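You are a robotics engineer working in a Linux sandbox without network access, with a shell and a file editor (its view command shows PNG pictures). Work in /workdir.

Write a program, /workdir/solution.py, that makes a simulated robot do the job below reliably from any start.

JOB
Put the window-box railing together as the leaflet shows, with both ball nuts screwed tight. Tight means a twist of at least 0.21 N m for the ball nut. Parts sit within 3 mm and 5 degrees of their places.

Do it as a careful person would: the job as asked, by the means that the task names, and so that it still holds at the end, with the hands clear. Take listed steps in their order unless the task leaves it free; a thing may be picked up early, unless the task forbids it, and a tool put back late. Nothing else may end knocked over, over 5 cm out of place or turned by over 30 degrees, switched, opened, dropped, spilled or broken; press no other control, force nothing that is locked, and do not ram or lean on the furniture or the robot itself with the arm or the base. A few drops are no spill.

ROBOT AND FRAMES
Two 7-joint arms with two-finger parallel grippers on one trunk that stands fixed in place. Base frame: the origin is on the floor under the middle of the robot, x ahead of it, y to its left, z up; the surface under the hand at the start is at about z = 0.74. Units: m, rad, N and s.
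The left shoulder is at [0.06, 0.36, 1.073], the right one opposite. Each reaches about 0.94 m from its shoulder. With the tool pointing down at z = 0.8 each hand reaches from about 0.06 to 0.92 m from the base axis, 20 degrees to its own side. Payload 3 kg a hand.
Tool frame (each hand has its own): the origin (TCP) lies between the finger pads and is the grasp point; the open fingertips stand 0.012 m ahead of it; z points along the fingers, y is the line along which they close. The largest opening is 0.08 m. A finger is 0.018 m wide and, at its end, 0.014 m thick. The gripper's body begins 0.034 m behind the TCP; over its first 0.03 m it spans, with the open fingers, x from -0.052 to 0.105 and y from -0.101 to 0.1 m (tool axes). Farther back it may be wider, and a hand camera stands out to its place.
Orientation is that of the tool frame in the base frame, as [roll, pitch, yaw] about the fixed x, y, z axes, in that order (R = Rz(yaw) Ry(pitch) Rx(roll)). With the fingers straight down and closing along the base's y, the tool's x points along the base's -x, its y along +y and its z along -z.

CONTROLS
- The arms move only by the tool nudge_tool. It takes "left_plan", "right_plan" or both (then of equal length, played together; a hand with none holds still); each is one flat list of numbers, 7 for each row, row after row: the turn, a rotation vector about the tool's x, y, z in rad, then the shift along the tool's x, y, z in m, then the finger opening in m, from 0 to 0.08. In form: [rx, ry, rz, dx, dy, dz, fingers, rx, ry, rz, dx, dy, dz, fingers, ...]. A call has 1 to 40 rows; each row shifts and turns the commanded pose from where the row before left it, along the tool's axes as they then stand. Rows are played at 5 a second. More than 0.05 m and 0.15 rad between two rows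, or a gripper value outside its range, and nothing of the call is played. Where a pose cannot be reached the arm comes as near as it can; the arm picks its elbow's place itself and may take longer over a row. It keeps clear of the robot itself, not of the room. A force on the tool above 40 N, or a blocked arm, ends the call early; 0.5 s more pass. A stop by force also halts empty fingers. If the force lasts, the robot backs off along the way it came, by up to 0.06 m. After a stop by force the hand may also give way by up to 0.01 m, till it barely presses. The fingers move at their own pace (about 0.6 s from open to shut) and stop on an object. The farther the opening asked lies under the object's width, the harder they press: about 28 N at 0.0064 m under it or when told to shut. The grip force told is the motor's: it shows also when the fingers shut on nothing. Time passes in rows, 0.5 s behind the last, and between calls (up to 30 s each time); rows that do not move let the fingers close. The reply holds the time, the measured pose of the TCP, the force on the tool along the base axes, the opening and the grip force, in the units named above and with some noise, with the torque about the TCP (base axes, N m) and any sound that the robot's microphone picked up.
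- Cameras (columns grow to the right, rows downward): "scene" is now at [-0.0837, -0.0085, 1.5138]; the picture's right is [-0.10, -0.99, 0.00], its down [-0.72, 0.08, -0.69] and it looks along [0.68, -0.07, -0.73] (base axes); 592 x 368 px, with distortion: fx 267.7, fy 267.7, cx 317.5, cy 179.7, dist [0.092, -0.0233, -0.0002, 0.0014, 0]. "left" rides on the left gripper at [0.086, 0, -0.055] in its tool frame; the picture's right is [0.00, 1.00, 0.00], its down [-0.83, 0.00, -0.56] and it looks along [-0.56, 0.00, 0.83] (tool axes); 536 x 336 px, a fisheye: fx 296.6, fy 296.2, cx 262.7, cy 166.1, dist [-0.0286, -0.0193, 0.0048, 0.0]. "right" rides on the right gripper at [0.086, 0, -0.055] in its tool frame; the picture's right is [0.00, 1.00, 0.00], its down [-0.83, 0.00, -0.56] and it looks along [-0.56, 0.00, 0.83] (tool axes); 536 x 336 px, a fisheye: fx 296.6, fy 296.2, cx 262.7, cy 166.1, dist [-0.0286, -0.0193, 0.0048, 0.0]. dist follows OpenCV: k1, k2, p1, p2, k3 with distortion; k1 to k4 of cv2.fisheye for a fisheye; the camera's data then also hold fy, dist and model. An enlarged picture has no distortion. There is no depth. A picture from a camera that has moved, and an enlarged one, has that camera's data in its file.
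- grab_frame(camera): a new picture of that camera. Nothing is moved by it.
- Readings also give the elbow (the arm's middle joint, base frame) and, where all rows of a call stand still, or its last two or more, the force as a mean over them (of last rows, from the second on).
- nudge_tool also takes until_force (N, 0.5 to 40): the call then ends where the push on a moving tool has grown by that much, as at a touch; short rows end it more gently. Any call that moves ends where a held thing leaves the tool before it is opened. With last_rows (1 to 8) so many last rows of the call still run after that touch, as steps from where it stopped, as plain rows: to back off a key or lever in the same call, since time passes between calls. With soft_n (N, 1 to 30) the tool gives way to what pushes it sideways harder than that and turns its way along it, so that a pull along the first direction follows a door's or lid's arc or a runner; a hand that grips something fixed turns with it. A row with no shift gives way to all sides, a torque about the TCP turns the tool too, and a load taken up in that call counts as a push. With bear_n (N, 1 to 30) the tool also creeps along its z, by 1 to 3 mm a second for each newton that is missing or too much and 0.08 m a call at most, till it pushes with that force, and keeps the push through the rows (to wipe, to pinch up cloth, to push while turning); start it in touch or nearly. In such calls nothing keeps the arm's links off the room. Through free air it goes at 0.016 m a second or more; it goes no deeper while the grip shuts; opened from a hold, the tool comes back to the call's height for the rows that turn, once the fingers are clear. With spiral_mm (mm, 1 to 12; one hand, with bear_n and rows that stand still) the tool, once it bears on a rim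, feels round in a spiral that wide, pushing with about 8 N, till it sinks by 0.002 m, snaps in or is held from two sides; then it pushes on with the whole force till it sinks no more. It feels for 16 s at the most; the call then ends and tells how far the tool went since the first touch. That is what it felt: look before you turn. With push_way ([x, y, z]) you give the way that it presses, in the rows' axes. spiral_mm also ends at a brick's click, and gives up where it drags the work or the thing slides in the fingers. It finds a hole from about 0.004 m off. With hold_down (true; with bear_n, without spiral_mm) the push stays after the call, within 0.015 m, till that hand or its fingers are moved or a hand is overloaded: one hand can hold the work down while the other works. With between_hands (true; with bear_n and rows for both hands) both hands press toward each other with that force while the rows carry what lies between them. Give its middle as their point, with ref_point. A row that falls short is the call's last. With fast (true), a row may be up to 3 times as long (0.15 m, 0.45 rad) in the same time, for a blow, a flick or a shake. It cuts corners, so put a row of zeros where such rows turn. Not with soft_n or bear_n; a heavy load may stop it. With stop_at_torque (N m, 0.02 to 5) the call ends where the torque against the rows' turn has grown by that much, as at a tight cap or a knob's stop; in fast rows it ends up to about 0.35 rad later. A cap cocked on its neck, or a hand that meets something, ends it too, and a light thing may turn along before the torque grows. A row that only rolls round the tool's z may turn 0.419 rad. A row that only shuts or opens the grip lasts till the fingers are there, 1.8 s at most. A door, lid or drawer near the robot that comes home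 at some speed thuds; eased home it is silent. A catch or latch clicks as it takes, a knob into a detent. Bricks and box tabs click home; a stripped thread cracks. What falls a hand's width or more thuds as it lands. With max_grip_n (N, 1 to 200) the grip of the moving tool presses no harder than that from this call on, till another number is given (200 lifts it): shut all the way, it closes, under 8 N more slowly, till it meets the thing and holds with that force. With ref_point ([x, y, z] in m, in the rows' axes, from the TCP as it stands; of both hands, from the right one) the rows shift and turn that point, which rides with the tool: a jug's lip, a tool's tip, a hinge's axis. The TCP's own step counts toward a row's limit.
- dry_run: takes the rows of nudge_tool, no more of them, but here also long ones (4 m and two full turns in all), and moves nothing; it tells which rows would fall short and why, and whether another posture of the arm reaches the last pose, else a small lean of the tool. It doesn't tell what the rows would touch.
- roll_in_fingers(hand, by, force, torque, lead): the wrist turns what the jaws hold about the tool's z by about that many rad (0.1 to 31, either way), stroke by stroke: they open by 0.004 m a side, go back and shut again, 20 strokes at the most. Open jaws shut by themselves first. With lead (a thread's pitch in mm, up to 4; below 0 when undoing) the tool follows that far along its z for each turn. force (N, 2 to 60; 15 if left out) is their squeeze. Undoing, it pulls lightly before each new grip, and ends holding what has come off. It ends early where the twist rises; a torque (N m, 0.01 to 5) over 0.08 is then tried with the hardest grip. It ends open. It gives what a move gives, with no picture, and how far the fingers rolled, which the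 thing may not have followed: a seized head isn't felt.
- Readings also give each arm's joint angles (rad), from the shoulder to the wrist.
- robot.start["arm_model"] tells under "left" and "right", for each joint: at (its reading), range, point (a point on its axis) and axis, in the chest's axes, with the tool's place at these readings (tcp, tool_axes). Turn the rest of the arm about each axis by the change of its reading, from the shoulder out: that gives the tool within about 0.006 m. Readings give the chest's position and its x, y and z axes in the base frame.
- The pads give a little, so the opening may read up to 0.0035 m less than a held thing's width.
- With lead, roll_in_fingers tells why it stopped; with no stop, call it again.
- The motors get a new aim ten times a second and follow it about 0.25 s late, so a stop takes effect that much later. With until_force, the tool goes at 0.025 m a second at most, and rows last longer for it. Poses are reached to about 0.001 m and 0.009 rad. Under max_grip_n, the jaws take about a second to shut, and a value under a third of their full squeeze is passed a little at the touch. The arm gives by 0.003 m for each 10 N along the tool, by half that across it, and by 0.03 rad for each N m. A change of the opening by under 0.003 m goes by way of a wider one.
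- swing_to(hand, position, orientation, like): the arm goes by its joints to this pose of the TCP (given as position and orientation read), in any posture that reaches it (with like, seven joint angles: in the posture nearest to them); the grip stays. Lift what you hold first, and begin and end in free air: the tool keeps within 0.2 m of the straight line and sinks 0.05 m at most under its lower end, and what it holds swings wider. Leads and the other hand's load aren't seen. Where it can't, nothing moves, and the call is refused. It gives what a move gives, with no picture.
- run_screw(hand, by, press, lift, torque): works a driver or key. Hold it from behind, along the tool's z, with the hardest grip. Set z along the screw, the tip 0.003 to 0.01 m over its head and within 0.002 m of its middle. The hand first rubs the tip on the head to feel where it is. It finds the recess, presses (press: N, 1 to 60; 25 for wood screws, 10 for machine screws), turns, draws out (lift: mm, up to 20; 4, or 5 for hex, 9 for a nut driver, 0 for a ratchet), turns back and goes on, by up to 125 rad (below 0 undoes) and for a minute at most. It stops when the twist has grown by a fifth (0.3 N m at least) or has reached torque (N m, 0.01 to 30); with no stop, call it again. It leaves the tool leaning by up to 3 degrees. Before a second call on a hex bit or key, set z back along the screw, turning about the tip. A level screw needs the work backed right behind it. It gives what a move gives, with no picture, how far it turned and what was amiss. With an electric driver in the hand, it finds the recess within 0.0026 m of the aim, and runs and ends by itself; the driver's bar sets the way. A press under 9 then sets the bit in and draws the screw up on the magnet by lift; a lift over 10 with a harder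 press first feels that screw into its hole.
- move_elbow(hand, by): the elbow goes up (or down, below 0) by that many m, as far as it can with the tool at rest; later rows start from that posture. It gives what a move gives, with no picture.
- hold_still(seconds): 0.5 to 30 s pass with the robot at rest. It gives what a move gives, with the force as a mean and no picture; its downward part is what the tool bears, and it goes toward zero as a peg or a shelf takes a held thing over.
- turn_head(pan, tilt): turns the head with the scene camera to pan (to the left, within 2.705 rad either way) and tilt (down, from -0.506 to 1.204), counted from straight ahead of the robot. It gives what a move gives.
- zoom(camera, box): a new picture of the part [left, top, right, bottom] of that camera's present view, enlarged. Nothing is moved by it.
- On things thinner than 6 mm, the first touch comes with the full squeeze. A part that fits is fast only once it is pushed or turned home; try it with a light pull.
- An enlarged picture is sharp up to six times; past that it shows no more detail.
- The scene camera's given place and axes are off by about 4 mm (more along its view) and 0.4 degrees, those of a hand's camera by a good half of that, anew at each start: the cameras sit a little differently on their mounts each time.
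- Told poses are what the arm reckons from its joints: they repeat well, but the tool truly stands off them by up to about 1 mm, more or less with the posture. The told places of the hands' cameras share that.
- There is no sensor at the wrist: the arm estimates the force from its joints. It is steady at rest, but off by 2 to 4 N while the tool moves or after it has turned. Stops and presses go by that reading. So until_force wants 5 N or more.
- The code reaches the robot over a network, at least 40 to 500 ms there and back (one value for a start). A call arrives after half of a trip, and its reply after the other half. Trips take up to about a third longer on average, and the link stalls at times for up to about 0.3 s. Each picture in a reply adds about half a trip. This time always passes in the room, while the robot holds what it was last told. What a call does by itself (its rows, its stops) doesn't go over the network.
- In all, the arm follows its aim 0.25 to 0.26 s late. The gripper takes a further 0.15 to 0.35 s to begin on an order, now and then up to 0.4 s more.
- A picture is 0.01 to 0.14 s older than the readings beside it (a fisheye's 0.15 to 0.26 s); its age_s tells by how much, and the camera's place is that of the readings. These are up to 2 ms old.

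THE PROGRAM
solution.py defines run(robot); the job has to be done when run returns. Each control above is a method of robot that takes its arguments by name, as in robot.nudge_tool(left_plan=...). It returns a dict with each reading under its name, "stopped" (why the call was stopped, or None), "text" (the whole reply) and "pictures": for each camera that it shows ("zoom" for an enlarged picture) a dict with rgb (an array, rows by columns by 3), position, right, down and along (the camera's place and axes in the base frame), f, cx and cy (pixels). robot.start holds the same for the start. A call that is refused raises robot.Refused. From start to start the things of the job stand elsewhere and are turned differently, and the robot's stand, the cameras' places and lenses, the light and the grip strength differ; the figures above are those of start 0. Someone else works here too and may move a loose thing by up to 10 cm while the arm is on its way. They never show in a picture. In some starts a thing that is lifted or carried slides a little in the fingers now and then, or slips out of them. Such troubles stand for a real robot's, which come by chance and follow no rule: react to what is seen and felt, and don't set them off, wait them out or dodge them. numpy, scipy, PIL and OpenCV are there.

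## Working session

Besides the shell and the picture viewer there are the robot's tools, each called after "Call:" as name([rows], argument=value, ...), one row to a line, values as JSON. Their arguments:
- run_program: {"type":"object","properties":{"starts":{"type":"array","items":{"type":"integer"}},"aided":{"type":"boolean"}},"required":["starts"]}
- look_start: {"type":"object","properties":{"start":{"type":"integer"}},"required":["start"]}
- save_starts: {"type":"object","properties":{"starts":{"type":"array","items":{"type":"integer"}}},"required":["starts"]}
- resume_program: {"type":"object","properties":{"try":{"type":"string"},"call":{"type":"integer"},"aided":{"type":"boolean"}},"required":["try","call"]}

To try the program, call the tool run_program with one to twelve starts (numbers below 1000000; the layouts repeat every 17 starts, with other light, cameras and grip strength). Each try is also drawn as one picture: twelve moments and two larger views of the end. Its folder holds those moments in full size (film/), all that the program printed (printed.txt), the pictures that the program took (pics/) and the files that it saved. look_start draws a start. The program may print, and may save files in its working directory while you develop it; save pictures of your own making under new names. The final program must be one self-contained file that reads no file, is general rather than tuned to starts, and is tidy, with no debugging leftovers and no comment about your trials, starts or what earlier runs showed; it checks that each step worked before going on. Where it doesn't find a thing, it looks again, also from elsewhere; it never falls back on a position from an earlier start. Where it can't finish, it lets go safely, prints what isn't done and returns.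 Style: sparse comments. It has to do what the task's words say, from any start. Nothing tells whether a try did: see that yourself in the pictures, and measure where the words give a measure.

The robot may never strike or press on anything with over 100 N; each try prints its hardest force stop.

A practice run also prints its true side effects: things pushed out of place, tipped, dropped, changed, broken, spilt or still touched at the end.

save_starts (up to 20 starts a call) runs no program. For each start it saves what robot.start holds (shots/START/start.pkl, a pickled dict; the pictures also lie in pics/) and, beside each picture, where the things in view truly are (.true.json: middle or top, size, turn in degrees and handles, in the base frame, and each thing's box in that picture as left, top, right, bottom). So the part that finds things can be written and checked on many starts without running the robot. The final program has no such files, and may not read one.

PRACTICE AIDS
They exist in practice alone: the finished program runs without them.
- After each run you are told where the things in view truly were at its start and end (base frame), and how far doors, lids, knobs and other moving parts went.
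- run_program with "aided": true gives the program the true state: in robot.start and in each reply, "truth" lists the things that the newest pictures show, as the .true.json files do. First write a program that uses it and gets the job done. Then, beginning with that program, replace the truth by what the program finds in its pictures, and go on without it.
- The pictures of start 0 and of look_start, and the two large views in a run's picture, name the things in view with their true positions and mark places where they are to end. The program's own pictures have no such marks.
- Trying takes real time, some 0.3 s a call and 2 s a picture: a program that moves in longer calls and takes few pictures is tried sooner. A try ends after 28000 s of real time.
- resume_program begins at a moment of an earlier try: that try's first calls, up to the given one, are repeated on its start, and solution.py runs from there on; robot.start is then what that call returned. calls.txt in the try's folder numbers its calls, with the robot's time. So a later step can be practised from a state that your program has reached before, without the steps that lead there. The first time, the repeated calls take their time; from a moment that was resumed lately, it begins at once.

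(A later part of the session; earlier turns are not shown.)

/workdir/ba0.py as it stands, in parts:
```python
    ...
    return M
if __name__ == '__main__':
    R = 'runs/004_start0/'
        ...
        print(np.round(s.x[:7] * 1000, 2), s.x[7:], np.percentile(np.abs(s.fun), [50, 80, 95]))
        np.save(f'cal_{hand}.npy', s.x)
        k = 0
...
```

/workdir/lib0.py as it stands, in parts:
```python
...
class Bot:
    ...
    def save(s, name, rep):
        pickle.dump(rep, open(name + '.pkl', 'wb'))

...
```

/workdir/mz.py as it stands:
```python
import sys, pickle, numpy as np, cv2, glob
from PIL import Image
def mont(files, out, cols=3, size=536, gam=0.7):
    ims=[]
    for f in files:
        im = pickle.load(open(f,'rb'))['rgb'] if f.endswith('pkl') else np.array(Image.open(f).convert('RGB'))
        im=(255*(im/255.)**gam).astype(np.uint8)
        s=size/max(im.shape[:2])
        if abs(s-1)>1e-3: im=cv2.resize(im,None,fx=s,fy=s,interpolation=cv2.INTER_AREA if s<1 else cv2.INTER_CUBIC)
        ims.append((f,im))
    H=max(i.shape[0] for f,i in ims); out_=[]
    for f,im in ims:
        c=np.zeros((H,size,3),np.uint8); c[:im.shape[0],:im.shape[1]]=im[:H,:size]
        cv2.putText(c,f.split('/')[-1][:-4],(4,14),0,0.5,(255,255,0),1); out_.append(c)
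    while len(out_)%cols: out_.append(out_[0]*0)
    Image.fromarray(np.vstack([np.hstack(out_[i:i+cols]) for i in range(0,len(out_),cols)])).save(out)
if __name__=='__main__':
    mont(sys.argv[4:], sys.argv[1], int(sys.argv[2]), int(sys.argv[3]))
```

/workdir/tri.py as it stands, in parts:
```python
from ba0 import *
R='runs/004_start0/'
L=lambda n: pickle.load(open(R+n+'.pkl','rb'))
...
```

```bash
cd /workdir; R=runs/005_start0; head -50 $R/printed.txt; python3 mz.py pics/a.png 4 400 $R/hand?.pkl $R/fingers40.pkl $R/pk_{open,shut,low,side,in}.pkl $R/sc_{pre,open,shut,over,on,down}.pkl $R/film/06*
```

```text
  err [-0.5  0.3  0.1] [-3.6 -3.  -5.4] [-0.1, 0.8, -0.1] 22.4 None
  err [0.4 0.  0. ] [9.5 4.2 7.6] [0.2, 1.9, -0.7] 23.3 None
  err [0.3 0.  0.1] [-3.5 -5.  -1.4] [1.4, 2.0, -0.3] 24.2 None
hold [0.3 0.  0.1] [-1.5 -5.  -1.4]
hold [0.3 0.  0.1] [-1.5 -5.  -1.4]
hold [0.3 0.  0.1] [-1.5 -5.  -1.4]
  err [-0.8  0.4  0.7] [-1.6  4.  -1.4] [-0.7, 3.0, -0.5] 29.3 None
  err [ 0.3 -0.1  0.4] [-1.6  4.  -1.4] [-1.2, 3.1, -0.5] 30.2 None
  grip 0.0119 28.1 [0.6918, 0.351, 0.9299] [0.8, 1.9, 0.0] 32.3 []
  err [-0.4 -0.3 -0.2] [-1.5 -5.  -1.4] [1.1, 1.4, -3.4] 34.5 None
  err [-0.2 -0.3 -0.2] [ 1.6  3.  -0.4] [0.7, 3.3, -4.6] 36.2 None
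  err [ 1.3  0.3 -0.1] [-3.6  2.   7.6] [-0.8, 4.8, -2.3] 37.9 None
  err [ 0.4 -0.1  0.2] [ 4.6 -7.  -1.6] [0.7, 1.1, -3.5] 39.9 None
  err [-0.2  0.5  0.5] [-3.6  4.  -1.6] [1.1, 0.9, -2.5] 40.8 None
  err [ 0.   0.5 -0.1] [-3.6  4.  -1.6] [0.5, 2.3, -1.9] 41.7 None
time_s: 54.6
left_position: [0.6908, 0.1626, 0.9325]
left_orientation: [-3.14, 0.002, 3.14]
left_wrist_force: [-1.3, 1.7, -1.1]
left_wrist_torque: [-0.03, 0.02, -0.13]
left_width: 0.0119
left_grip_force: 28.1
left_joint angles: [-1.838, -1.213, 1.705, 1.669, 1.225, 1.408, -0.312]
left_elbow: [0.2179, 0.092, 1.1729]
right_position: [0.451, -0.3511, 1.1008]
right_orientation: [-3.142, -0.002, -3.135]
right_wrist_force: [1.7, -0.4, 0.1]
right_wrist_torque: [0.11, 0.28, 0.05]
right_width: 0.0801
right_grip_force: 0.0
right_joint angles: [-0.73, -0.646, 0.653, 2.478, 0.396, 1.232, -0.33]
right_elbow: [-0.009, -0.231, 1.365]
left joints allow a turn about the tool's z of: [3.665, -2.269]
chest position: [-0.0001, -0.0001, 1.0731]
chest axes: [[1.0, 0.0, 0.0], [0.0, 1.0, 0.0], [0.0, 0.0, 1.0]]
head pan, tilt: [-0.105, 0.815]
stopped in row 16 (left hand): the force on the tool changed by as much as was asked; the commanded pose now lies on the row's line, as far along as the tool got
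  grip 0.0399 0.1 [0.6908, 0.1627, 0.9325] [-0.7, 0.9, -0.1] 56.6 []
  err [-0.6  0.6  0.3] [-1.6 -4.   0.6] [0.5, -0.8, -0.1] 58.0 None
  TRUE {'name': 'picket', 'centre': [0.69, 0.162, 0.851], 'size': [0.012, 0.012, 0.205], 'yaw': -90.0, 'tilt': 0, 'foot_top_z': [0.749, 0.954]}
  err [ 1.4 -0.5 -0.5] [5.8 4.2 2. ] [1.6, -0.1, 1.0] 60.4 None
  err [-0.1 -1.   0.2] [-0.1 -2.6  3. ] [0.1, 0.8, 0.2] 62.5 None
  err [ 0.  -0.2  0. ] [-2.1 -4.8  4. ] [0.2, 0.2, 0.4] 63.5 None
  err [ 0.2  0.8 -0.2] [ 1.4  4.1 -5. ] [-0.5, 0.1, 0.8] 65.1 None
  err [-0.1 -0.9 -0.1] [ 1.4  4.1 -5. ] [0.4, 1.7, 1.6] 66.0 None
  grip 0.0252 27.6 [0.496, -0.0128, 0.7533] [-0.3, -0.6, 1.0] 68.2 []
  err [-1.1  0.5  0.7] [-1.6 -1.2 -0. ] [0.6, 1.3, -1.1] 70.7 None
  err [ 0.3 -0.8  0.5] [ 3.6 -3.   0.6] [-0.6, -0.1, 0.2] 72.8 None
  err [0.3 0.5 0.3] [-3.6 -2.  -1.6] [-0.1, 0.1, -0.6] 73.7 None
  err [-0.9 -0.4  0. ] [-1.6  0.  -1.6] [0.5, -1.0, -0.1] 74.6 None
```

View /workdir/pics/a.png

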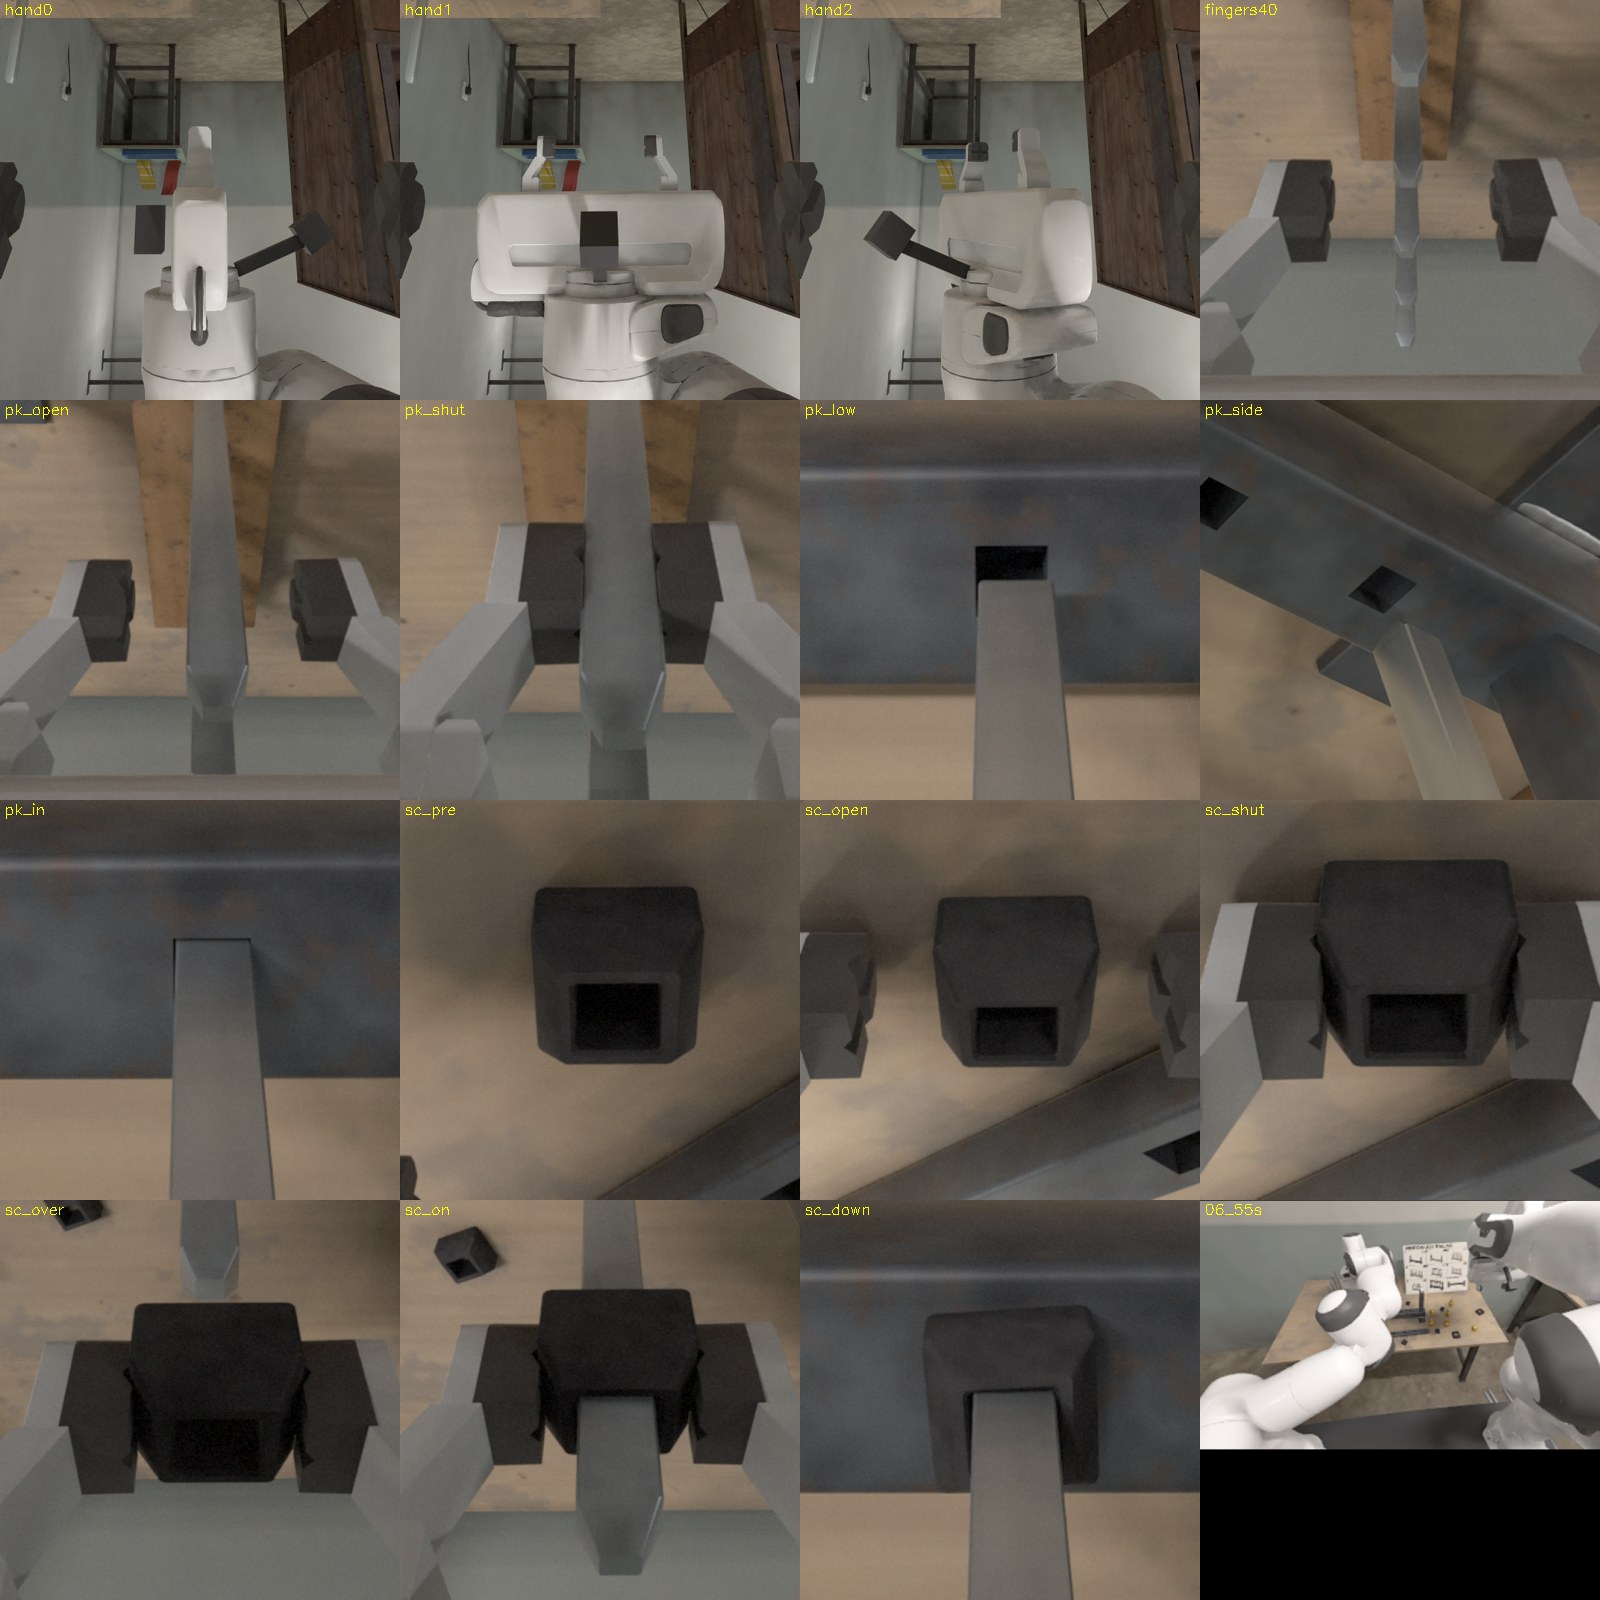

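```bash
mkdir -p /workdir/src; cd /workdir; cat > src/a_geom.py <<'E'
"""Assembles the window-box railing: post collars, pickets, picket collars, top rail, ball nuts, finials."""
import itertools

import cv2
import numpy as np
from scipy.optimize import least_squares
from scipy.spatial import ConvexHull
from scipy.spatial.transform import Rotation

TABLE = 0.74
X, Y, Z = np.eye(3)
norm = np.linalg.norm


# ---------------------------------------------------------------- poses (4 x 4 matrices)

def frame(p=(0, 0, 0), rot=(0, 0, 0)):
    T = np.eye(4)
    T[:3, :3] = cv2.Rodrigues(np.array(rot, float))[0] if np.ndim(rot) == 1 else rot
    T[:3, 3] = p
    return T


def inv(T):
    return frame(-T[:3, :3].T @ T[:3, 3], T[:3, :3].T)


def apply(T, P):
    return np.asarray(P) @ T[:3, :3].T + T[:3, 3]


def rotvec(R):
    return Rotation.from_matrix(R[:3, :3]).as_rotvec()


def upright(x, y, yaw=0.0, z=TABLE):
    return frame((x, y, z), Z * yaw)


def shifted(T, d):
    return frame(d) @ T


def yaw_of(T):
    return np.arctan2(T[1, 0], T[0, 0])


def wrap(a, period=2 * np.pi):
    return (a + period / 2) % period - period / 2


def between(A, B, t):
    return frame(A[:3, 3] + t * (B[:3, 3] - A[:3, 3]), A[:3, :3] @ frame(rot=t * rotvec(inv(A) @ B))[:3, :3])


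# ---------------------------------------------------------------- shapes

def square(half, z, corner=0.0, at=(0, 0)):
    a, b = np.broadcast_to(half, 2)
    if corner:
        quarter = [(a, b - corner), (a - corner, b), (corner - a, b), (-a, b - corner)]
    else:
        quarter = [(a, b), (-a, b)]
    return [(at[0] + s * x, at[1] + s * y, z) for s in (1, -1) for x, y in quarter]


def circle(r, z, at=(0, 0), n=24):
    return [(at[0] + r * np.cos(t), at[1] + r * np.sin(t), z) for t in np.arange(n) * 2 * np.pi / n]


def turned(profile, at=(0, 0)):
    return sum((circle(r, z, at) for r, z in profile), [])


def bar(half, z0, z1, corner=0.0, at=(0, 0)):
    return square(half, z0, corner, at) + square(half, z1, corner, at)


class Shape:
    """Convex solids, whose outlines show in a picture, and closed lines on their faces."""

    def __init__(self, solids, marks=()):
        self.planes, ends, faces, count = [], [], [], 0
        for points in solids:
            hull = ConvexHull(points)
            self.planes.append(np.unique(hull.equations.round(7), axis=0))
            for i, neighbours in enumerate(hull.neighbors):
                for j in neighbours:
                    if j > i and hull.equations[i, :3] @ hull.equations[j, :3] < 0.99995:
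                        ends.append(count + np.intersect1d(hull.simplices[i], hull.simplices[j]))
                        faces.append(hull.equations[[i, j]])
            count += len(points)
        for points in marks:
            for i in range(len(points)):
                ends.append([count + i, count + (i + 1) % len(points)])
                faces.append([[0, 0, 0, 1], [0, 0, 0, -1]])
            count += len(points)
        self.solids = [np.array(s) for s in solids]
        self.corners = np.vstack(list(solids) + list(marks))
        self.ends, self.faces = np.array(ends), np.array(faces)

    def hides(self, eye, P):
        hidden = np.zeros(len(P), bool)
        ray = P - eye
        reach = 1 - 3e-4 / norm(ray, axis=1)
        for planes in self.planes:
            outside = planes[:, :3] @ eye + planes[:, 3] + 5e-5
            rate = ray @ planes[:, :3].T + 1e-12
            t = -outside / rate
            enter, leave = np.where(rate < 0, t, 0).max(1), np.where(rate > 0, t, 9).min(1)
            hidden |= enter < np.minimum(leave, reach)
        return hidden

    def outline(self, eye, step):
        """Edge numbers, fractions along them and points of the lines that show from eye."""
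        front = self.faces @ np.append(eye, 1) > 0
        edges = np.flatnonzero(front[:, 0] != front[:, 1])
        a, b = self.corners[self.ends[edges].T]
        along = np.cumsum(norm(b - a, axis=1))
        marks = np.arange(step / 2, along[-1], step)
        k = np.searchsorted(along, marks)
        t = 1 - (along[k] - marks) / norm(b - a, axis=1)[k]
        P = a[k] + t[:, None] * (b - a)[k]
        shown = ~self.hides(eye, P)
        return edges[k][shown], t[shown], P[shown]
E
cat > src/c_view.py <<'E'


# ---------------------------------------------------------------- pictures

class View:
    """An undistorted picture. told is the camera's reported pose, mount the correction to it."""

    def __init__(self, pic, mount=None, blockers=()):
        axes = Rotation.from_matrix(np.array([pic['right'], pic['down'], pic['along']]).T).as_matrix()
        self.told = frame(pic['position'], axes)
        self.pose = self.told if mount is None else self.told @ mount
        self.f, self.centre = pic['f'], np.array([pic['cx'], pic['cy']]) - 0.5
        self.rgb, self.blockers = pic['rgb'], list(blockers)
        r, g, b = np.log(cv2.GaussianBlur(self.rgb.astype(np.float32), (0, 0), 0.7) + 12).transpose(2, 0, 1)
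        self.features = np.dstack([(r + g + b) / 3, 1.5 * (r - b), 1.5 * (g - (r + b) / 2)])

    def project(self, P, pose=None):
        q = apply(inv(self.pose if pose is None else pose), P)
        return self.centre + self.f * q[..., :2] / np.maximum(q[..., 2:], 1e-3)

    def inside(self, uv, margin=3):
        return ((uv > margin) & (uv < np.array(self.rgb.shape[1::-1]) - 1 - margin)).all(-1)

    def on_plane(self, uv, z):
        d = np.c_[(np.atleast_2d(uv) - self.centre) / self.f, np.ones(len(np.atleast_2d(uv)))] @ self.pose[:3, :3].T
        return self.pose[:3, 3] + d * (z - self.pose[2, 3]) / d[:, 2:]

    def lines(self, shape, T, step):
        """Points on the shape's visible lines, with their pixels and the lines' normals there."""
        eye = self.pose[:3, 3]
        edge, t, P = shape.outline(apply(inv(T), eye), step)
        uv = self.project(apply(T, P))
        keep = self.inside(uv)
        for other, pose in self.blockers:
            keep &= ~other.hides(apply(inv(pose), eye), apply(inv(pose) @ T, P))
        a, b = shape.corners[shape.ends[edge].T]
        way = (b - a) / norm(b - a, axis=1, keepdims=True)
        d = self.project(apply(T, P + 1e-4 * way)) - uv
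        length = norm(d, axis=1)
        keep &= length > 0.3 * np.median(length) if len(P) else keep
        self.picked = edge[keep], t[keep]
        return P[keep], uv[keep], (d[:, ::-1] * (1, -1) / (length[:, None] + 1e-9))[keep]

    def scale(self, P):
        """Pixels per metre at the points."""
        return self.f / max(np.mean(apply(inv(self.pose), P)[..., 2]), 0.02)

    def edges_near(self, uv, normal, reach):
        """Offset and strength of the best edge across each line point."""
        reach = int(np.ceil(reach)) + 2
        s = np.arange(-reach, reach + 1)
        profile = 0
        for t in (-3, -1.5, 0, 1.5, 3):
            at = (uv[:, None] + s[None, :, None] * normal[:, None] + t * (normal[:, ::-1] * (1, -1))[:, None])
            profile = profile + cv2.remap(self.features, at.astype(np.float32), None, cv2.INTER_LINEAR,
                                          borderMode=cv2.BORDER_REPLICATE) / 5
        slope = norm(profile[:, 2:] - profile[:, :-2], axis=2) / 2
        left, mid, right = slope[:, :-2], slope[:, 1:-1], slope[:, 2:]
        peak = (mid >= left) & (mid > right)
        k = np.argmax(peak * np.sqrt(mid) * np.exp(-0.5 * (s[2:-2] / reach) ** 2), axis=1)
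        rows = np.arange(len(k))
        left, mid, right, peak = left[rows, k], mid[rows, k], right[rows, k], peak[rows, k]
        return s[2:-2][k] + peak * (right - left) / (2 * np.maximum(2 * mid - left - right, 1e-6)), mid * peak

    def match(self, shape, poses, step, grain):
        """How well the shape's lines lie on edges for each of some similar poses; grain is their spacing."""
        P, _, normal = self.lines(shape, poses[len(poses) // 2], step)
        if len(P) < 8:
            return np.zeros(len(poses))
        k = min(1.0, 1.3 / (grain * self.scale(apply(poses[0], P))))
        small = cv2.GaussianBlur(cv2.resize(self.features, None, fx=k, fy=k, interpolation=cv2.INTER_AREA), (0, 0), 0.7)
        gx, gy = (cv2.Sobel(small, -1, i, 1 - i, scale=1 / 8) for i in (1, 0))
        xx, yy, xy = (gx * gx).sum(2), (gy * gy).sum(2), (gx * gy).sum(2)
        gain = 1 / np.sqrt((xx + yy) * (xx + yy + 0.04 ** 2) + 1e-12)
        field = np.dstack([(xx - yy) * gain, 2 * xy * gain])
        poses = np.array(poses)
        uv = self.project(np.einsum('kij,nj->kni', poses[:, :3, :3], P) + poses[:, None, :3, 3])
        seen = cv2.remap(field, ((uv + 0.5) * k - 0.5).astype(np.float32), None, cv2.INTER_LINEAR)
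        twice = np.c_[normal[:, 0] ** 2 - normal[:, 1] ** 2, 2 * normal[:, 0] * normal[:, 1]]
        return (seen * twice).sum(2).mean(1)


def fit(views, shape, pose_of, x, spread, reaches=(0.002, 0.001, 0.0005), step=0.001):
    """Adjusts the parameters x of pose_of(x) till the shape's lines lie on the pictures' edges.

    Gives x and the share of the lines that the pictures bear out."""
    x, x0, spread = np.array(x, float), np.array(x, float), np.array(spread, float)
    support = 0.0
    for reach in reaches:
        T, found = pose_of(x), []
        for view in views:
            P, uv, normal = view.lines(shape, T, step)
            if len(P) >= 8:
                scale = view.scale(apply(T, P))
                offset, strength = view.edges_near(uv, normal, max(reach * scale, 1.5))
                found.append((view, P, uv + offset[:, None] * normal, normal, max(reach * scale / 3, 0.6), strength))
        if not found:
            return x, 0.0
        strength = np.concatenate([f[5] for f in found])

        def misses(x):
            T = pose_of(x)
            return np.concatenate([((v.project(apply(T, P)) - uv) * n).sum(1) / s for v, P, uv, n, s, _ in found])

        J = np.array([(misses(x + d) - misses(x)) / 1e-3 for d in np.diag(spread * 1e-3)]).T
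        for _ in range(5):
            r = misses(x)
            w = 0.2 * strength ** 2 / (strength ** 2 + 0.02 ** 2) / (1 + r ** 2) ** 2
            x -= spread * np.linalg.solve(J.T @ (w[:, None] * J) + np.eye(len(x)), J.T @ (w * r) + (x - x0) / spread)
        support = np.mean((np.abs(misses(x)) < 2) & (strength > 0.012))
    return x, support
E
cat > dims.py <<'E'
exec(open('src/a_geom.py').read()); exec(open('src/c_view.py').read())
import pickle, glob
from PIL import Image
def load(run, n, hand):
    c = np.load(f'cal_{hand}.npy'); v = View(pickle.load(open(f'runs/{run}/{n}.pkl', 'rb')), frame(c[:3], c[3:6])); v.name = n; return v
def draw(views, items, out, cols=3, step=0.0007, size=536):
    ims = []
    for v in views:
        im = (255 * (v.rgb / 255.) ** 0.7).astype(np.uint8)
        for shape, T in items:
            P, uv, n = v.lines(shape, T, max(step, 4 / v.scale(T[:3, 3])))
            for u in uv: cv2.circle(im, tuple((u * 16).astype(int)), 8, (255, 0, 0), -1, cv2.LINE_AA, 4)
        ims.append(cv2.resize(im, (size, size), interpolation=cv2.INTER_AREA))
    while len(ims) % cols: ims.append(ims[0] * 0)
    Image.fromarray(np.vstack([np.hstack(ims[i:i + cols]) for i in range(0, len(ims), cols)])).save(out)
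def fitdims(views, make, d0, pose, step=0.0005, fixed=(), reaches=(0.002, 0.001, 0.0007, 0.0005, 0.0004, 0.0003), vs=0.0004):
    names = [k for k in d0 if k not in fixed]; nd = len(names)
    x = np.r_[[d0[k] for k in names], pose, np.zeros(3 * len(views))]; x0 = x.copy()
    corners = lambda x: np.vstack([p for l in make(**{**d0, **dict(zip(names, x))}) for p in l])
    Tof = lambda x, i: shifted(upright(*x[nd:nd + 3]), x[nd + 3 + 3 * i:nd + 6 + 3 * i])
    sig = np.r_[np.full(nd, 0.003), 1, 1, 1, np.full(3 * len(views), vs)]
    for reach in reaches:
        shape = Shape(*make(**{**d0, **dict(zip(names, x))})); F = []
        for i, v in enumerate(views):
            P, uv, n = v.lines(shape, Tof(x, i), step); e, t = v.picked
            o, s = v.edges_near(uv, n, max(1.5, reach * v.scale(apply(Tof(x, i), P))))
            F.append((shape.ends[e], t[:, None], uv + o[:, None] * n, n, s / np.hypot(s, 0.03)))
        def res(x):
            C = corners(x)
            return np.concatenate([((v.project(apply(Tof(x, i), C[e[:, 0]] * (1 - t) + C[e[:, 1]] * t)) - uv) * n).sum(1) * w for i, (v, (e, t, uv, n, w)) in enumerate(zip(views, F))] + [(x - x0) / sig])
        s = least_squares(res, x, loss='cauchy', f_scale=max(0.7, reach * 1500), x_scale=1e-3, max_nfev=15); x = s.x
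    d = {**d0, **dict(zip(names, x))}
    print({k: round(float(v) * 1000, 2) for k, v in d.items()}, np.round(x[nd:nd + 3], 4), 'med', np.median(np.abs(s.fun)).round(2)); print('   view shifts', np.round(x[nd + 3:] * 1000, 2).reshape(-1, 3).tolist())
    return Shape(*make(**d)), upright(*x[nd:nd + 3]), [Tof(x, i) for i in range(len(views))]
def collar(a, h1, b, h, hole, c, c2):
    return [bar(a, 0, h1, c) + square(b, h, c2)], [square(hole, h, 0.0004)]
def finial(a, h1, a2, h2, r1, z1, r2, z2, r3, z3, r4, z4, r5, z5, c):
    return [bar(a, 0, h1, c) + square(a2, h2, c), turned([(0.005, h2 + 0.001), (r1, z1), (r2, z2), (r3, z3), (r4, z4), (r5, z5)])], [square(a, h1, c)]
def nut(r0, z0, r1, z1, r2, z2, r3, z3, r4, z4, r5, z5):
    return [turned([(r0, 0), (r0, z0)]), turned([(0.010, z0 + 0.001), (r1, z1), (r2, z2), (r3, z3), (r4, z4), (r5, z5)])], []
def base(w, l, z0, z1, c, fw, fl, fz, p, pz, pc, pb, s, sz, hole, pitch, span):
    S = [[(x, y, z + (z0 + z1) / 2) for y in (-l, l) for x, z, _ in square((w, (z1 - z0) / 2), 0, c)]]
    for y in (-span, span):
        S += [bar((fl, fw), 0, fz, 0, (0, y)), bar(p, z1, pz - pb, pc, (0, y)) + square(p - pb, pz, pc / 2, (0, y)), turned([(s, pz), (s, sz - 0.001), (s - 0.001, sz)], (0, y))]
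    return S, [square(hole, z1, 0, (0, k * pitch)) for k in range(-2, 3)]
def rail(w, l, h, c, hole, r, pitch, span):
    return [bar((w, l), 0, h - c, c) + square((w - c, l - c), h, c / 2)], [square(hole, h, 0, (0, k * pitch)) for k in range(-2, 3)] + [circle(r, h, (0, y)) for y in (-span, span)]
def picket(a, h1, b, h):
    return [bar(a, 0.03, h1, 0.0003) + square(b, h, 0.0002)], []
if __name__ == '__main__':
    r = '004_start0'; allv = []; 
    def do(names, hand, make, d, pose, **kw):
        V = [load(r, n, hand) for n in names]; sh, T, Ts = fitdims(V, make, {k: v / 1000 for k, v in d.items()}, pose, **kw)
        for v, t in zip(V, Ts): v.pose = shifted(v.pose, T[:3, 3] - t[:3, 3])
        draw(V, [(sh, T)], f'pics/d_{names[0]}.png', 4, size=400); return V
    do(['sc0', 'sc1', 'sc2', 'sc3'], 'right', collar, dict(a=13, h1=8, b=9, h=17, hole=6.6, c=1.2, c2=0.8), [0.552, -0.198, np.radians(176)])
    V = load(r, 'lc1', 'right'); p = V.on_plane(np.array([152, 203]) * 1.34, 0.75)[0]
    do(['lc0', 'lc1', 'lc2', 'lc3'], 'right', collar, dict(a=19, h1=9, b=15.5, h=18, hole=13, c=1.2, c2=0.8), [p[0], p[1], 0.02], reaches=(0.003, 0.003, 0.002, 0.001, 0.0005, 0.0004))
    do(['fin0', 'fin1', 'fin2', 'fin3'], 'right', finial, dict(a=11, h1=26, a2=6, h2=30, r1=9, z1=35, r2=10.5, z2=40, r3=9, z3=47, r4=5.5, z4=53, r5=1.5, z5=56, c=0.4), [0.591, -0.257, np.radians(1)])
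    V = load(r, 'nut2', 'right'); p = V.on_plane(np.array([228, 191]) * 1.34, 0.762)[0]
    do(['nut0', 'nut1', 'nut2', 'nut3'], 'right', nut, dict(r0=12, z0=8, r1=14.5, z1=15, r2=16, z2=22, r3=14.5, z3=29, r4=10, z4=35, r5=3, z5=38), [p[0], p[1], 0], reaches=(0.003, 0.003, 0.002, 0.001, 0.0005, 0.0004))
    do([f'base{s}{i}' for s in 'LR' for i in range(5)] + ['base0', 'base1'], 'right', base, dict(w=20, l=200, z0=5, z1=45, c=1.5, fw=18, fl=60, fz=5, p=12.5, pz=175, pc=1, pb=2, s=4, sz=205, hole=6.5, pitch=56, span=175), [0.690, 0.0508, 0], step=0.001)
    do(['railL0', 'railL1', 'railL2', 'rail1'], 'left', rail, dict(w=15, l=195, h=14, c=1, hole=7, r=5, pitch=56, span=175), [0.552, 0.040, np.radians(2)], step=0.001, fixed=('h',))
    do(['tip0', 'tip1', 'tip2', 'tip3'], 'left', picket, dict(a=6, h1=203, b=3, h=211), [0.6914, 0.3512, np.radians(1)], fixed=('h',))
    Image.fromarray(np.vstack([np.array(Image.open(f'pics/d_{n}.png')) for n in ('sc0', 'lc0', 'fin0', 'nut0')])).save('pics/a.png')
    Image.fromarray(np.vstack([np.array(Image.open(f'pics/d_{n}.png'))[:800] for n in ('baseL0', 'railL0', 'tip0')])).save('pics/b.png')
E
time python3 dims.py
```

```text
{'a': 12.95, 'h1': 10.03, 'b': 9.47, 'h': 16.42, 'hole': 6.53, 'c': 1.3, 'c2': 1.39} [ 0.5518 -0.1975  3.0692] med 0.18
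   view shifts [[-0.2, 0.13, -0.57], [0.23, -0.23, 0.04], [0.16, -0.13, -0.73], [-0.17, 0.32, -1.03]]
{'a': 19.33, 'h1': 11.36, 'b': 15.76, 'h': 18.64, 'hole': 12.98, 'c': 1.7, 'c2': 2.66} [ 0.5164 -0.2917  0.0286] med 0.1
   view shifts [[-0.08, -0.0, -0.0], [0.65, 0.01, 0.84], [-0.02, -0.68, -0.21], [-0.01, 0.11, -0.51]]
{'a': 10.95, 'h1': 25.8, 'a2': 7.6, 'h2': 29.27, 'r1': 10.53, 'z1': 35.9, 'r2': 10.84, 'z2': 41.35, 'r3': 7.32, 'z3': 49.89, 'r4': 7.19, 'z4': 50.2, 'r5': 2.42, 'z5': 55.27, 'c': 1.12} [ 0.5909 -0.2561  0.0251] med 0.27
   view shifts [[0.11, 0.04, -0.13], [0.03, -0.0, 2.39], [-0.03, -0.44, 0.06], [-0.11, 0.1, -0.5]]
{'r0': 11.78, 'z0': 7.86, 'r1': 15.88, 'z1': 15.89, 'r2': 15.93, 'z2': 25.41, 'r3': 13.1, 'z3': 31.27, 'r4': 10.31, 'z4': 34.73, 'r5': 4.94, 'z5': 37.09} [ 0.5429 -0.399  -0.0036] med 0.24
   view shifts [[-0.24, 0.21, 0.02], [0.51, 0.13, 0.04], [-0.1, -0.48, -0.24], [0.13, -0.16, -0.74]]
{'w': 19.34, 'l': 198.67, 'z0': 5.77, 'z1': 45.77, 'c': 1.34, 'fw': 19.64, 'fl': 59.59, 'fz': 5.39, 'p': 12.39, 'pz': 176.12, 'pc': 1.24, 'pb': 2.75, 's': 3.98, 'sz': 204.99, 'hole': 6.07, 'pitch': 56.05, 'span': 175.16} [6.902e-01 5.100e-02 6.000e-04] med 0.16
   view shifts [[0.07, -0.26, 0.06], [0.1, -0.24, 0.03], [-0.26, -0.19, -0.06], [0.65, 0.07, -0.32], [-0.39, -0.16, -0.17], [-0.13, -0.43, 0.06], [0.13, 0.58, 0.89], [-0.27, 0.06, 0.03], [0.62, 0.87, 0.14], [-0.52, 0.49, -0.24], [0.71, 0.2, -0.5], [0.95, 0.78, -0.94]]
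{'w': 14.88, 'l': 198.76, 'h': 14.0, 'c': 1.57, 'hole': 6.66, 'r': 4.53, 'pitch': 58.1, 'span': 179.03} [0.5525 0.0359 0.0334] med 0.17
   view shifts [[-0.79, -0.07, 0.84], [-0.08, 0.18, -0.02], [2.76, -0.09, -6.1], [0.39, 3.39, -8.97]]
{'a': 5.87, 'h1': 204.79, 'b': 2.59, 'h': 211.0} [0.6911 0.3514 0.0093] med 0.21
   view shifts [[-2.0, -0.13, 4.72], [-0.23, -0.11, 1.06], [0.04, 0.11, 0.44], [0.34, 0.64, 0.03]]
real	0m18.028s
user	0m28.218s
sys	0m0.284s
```

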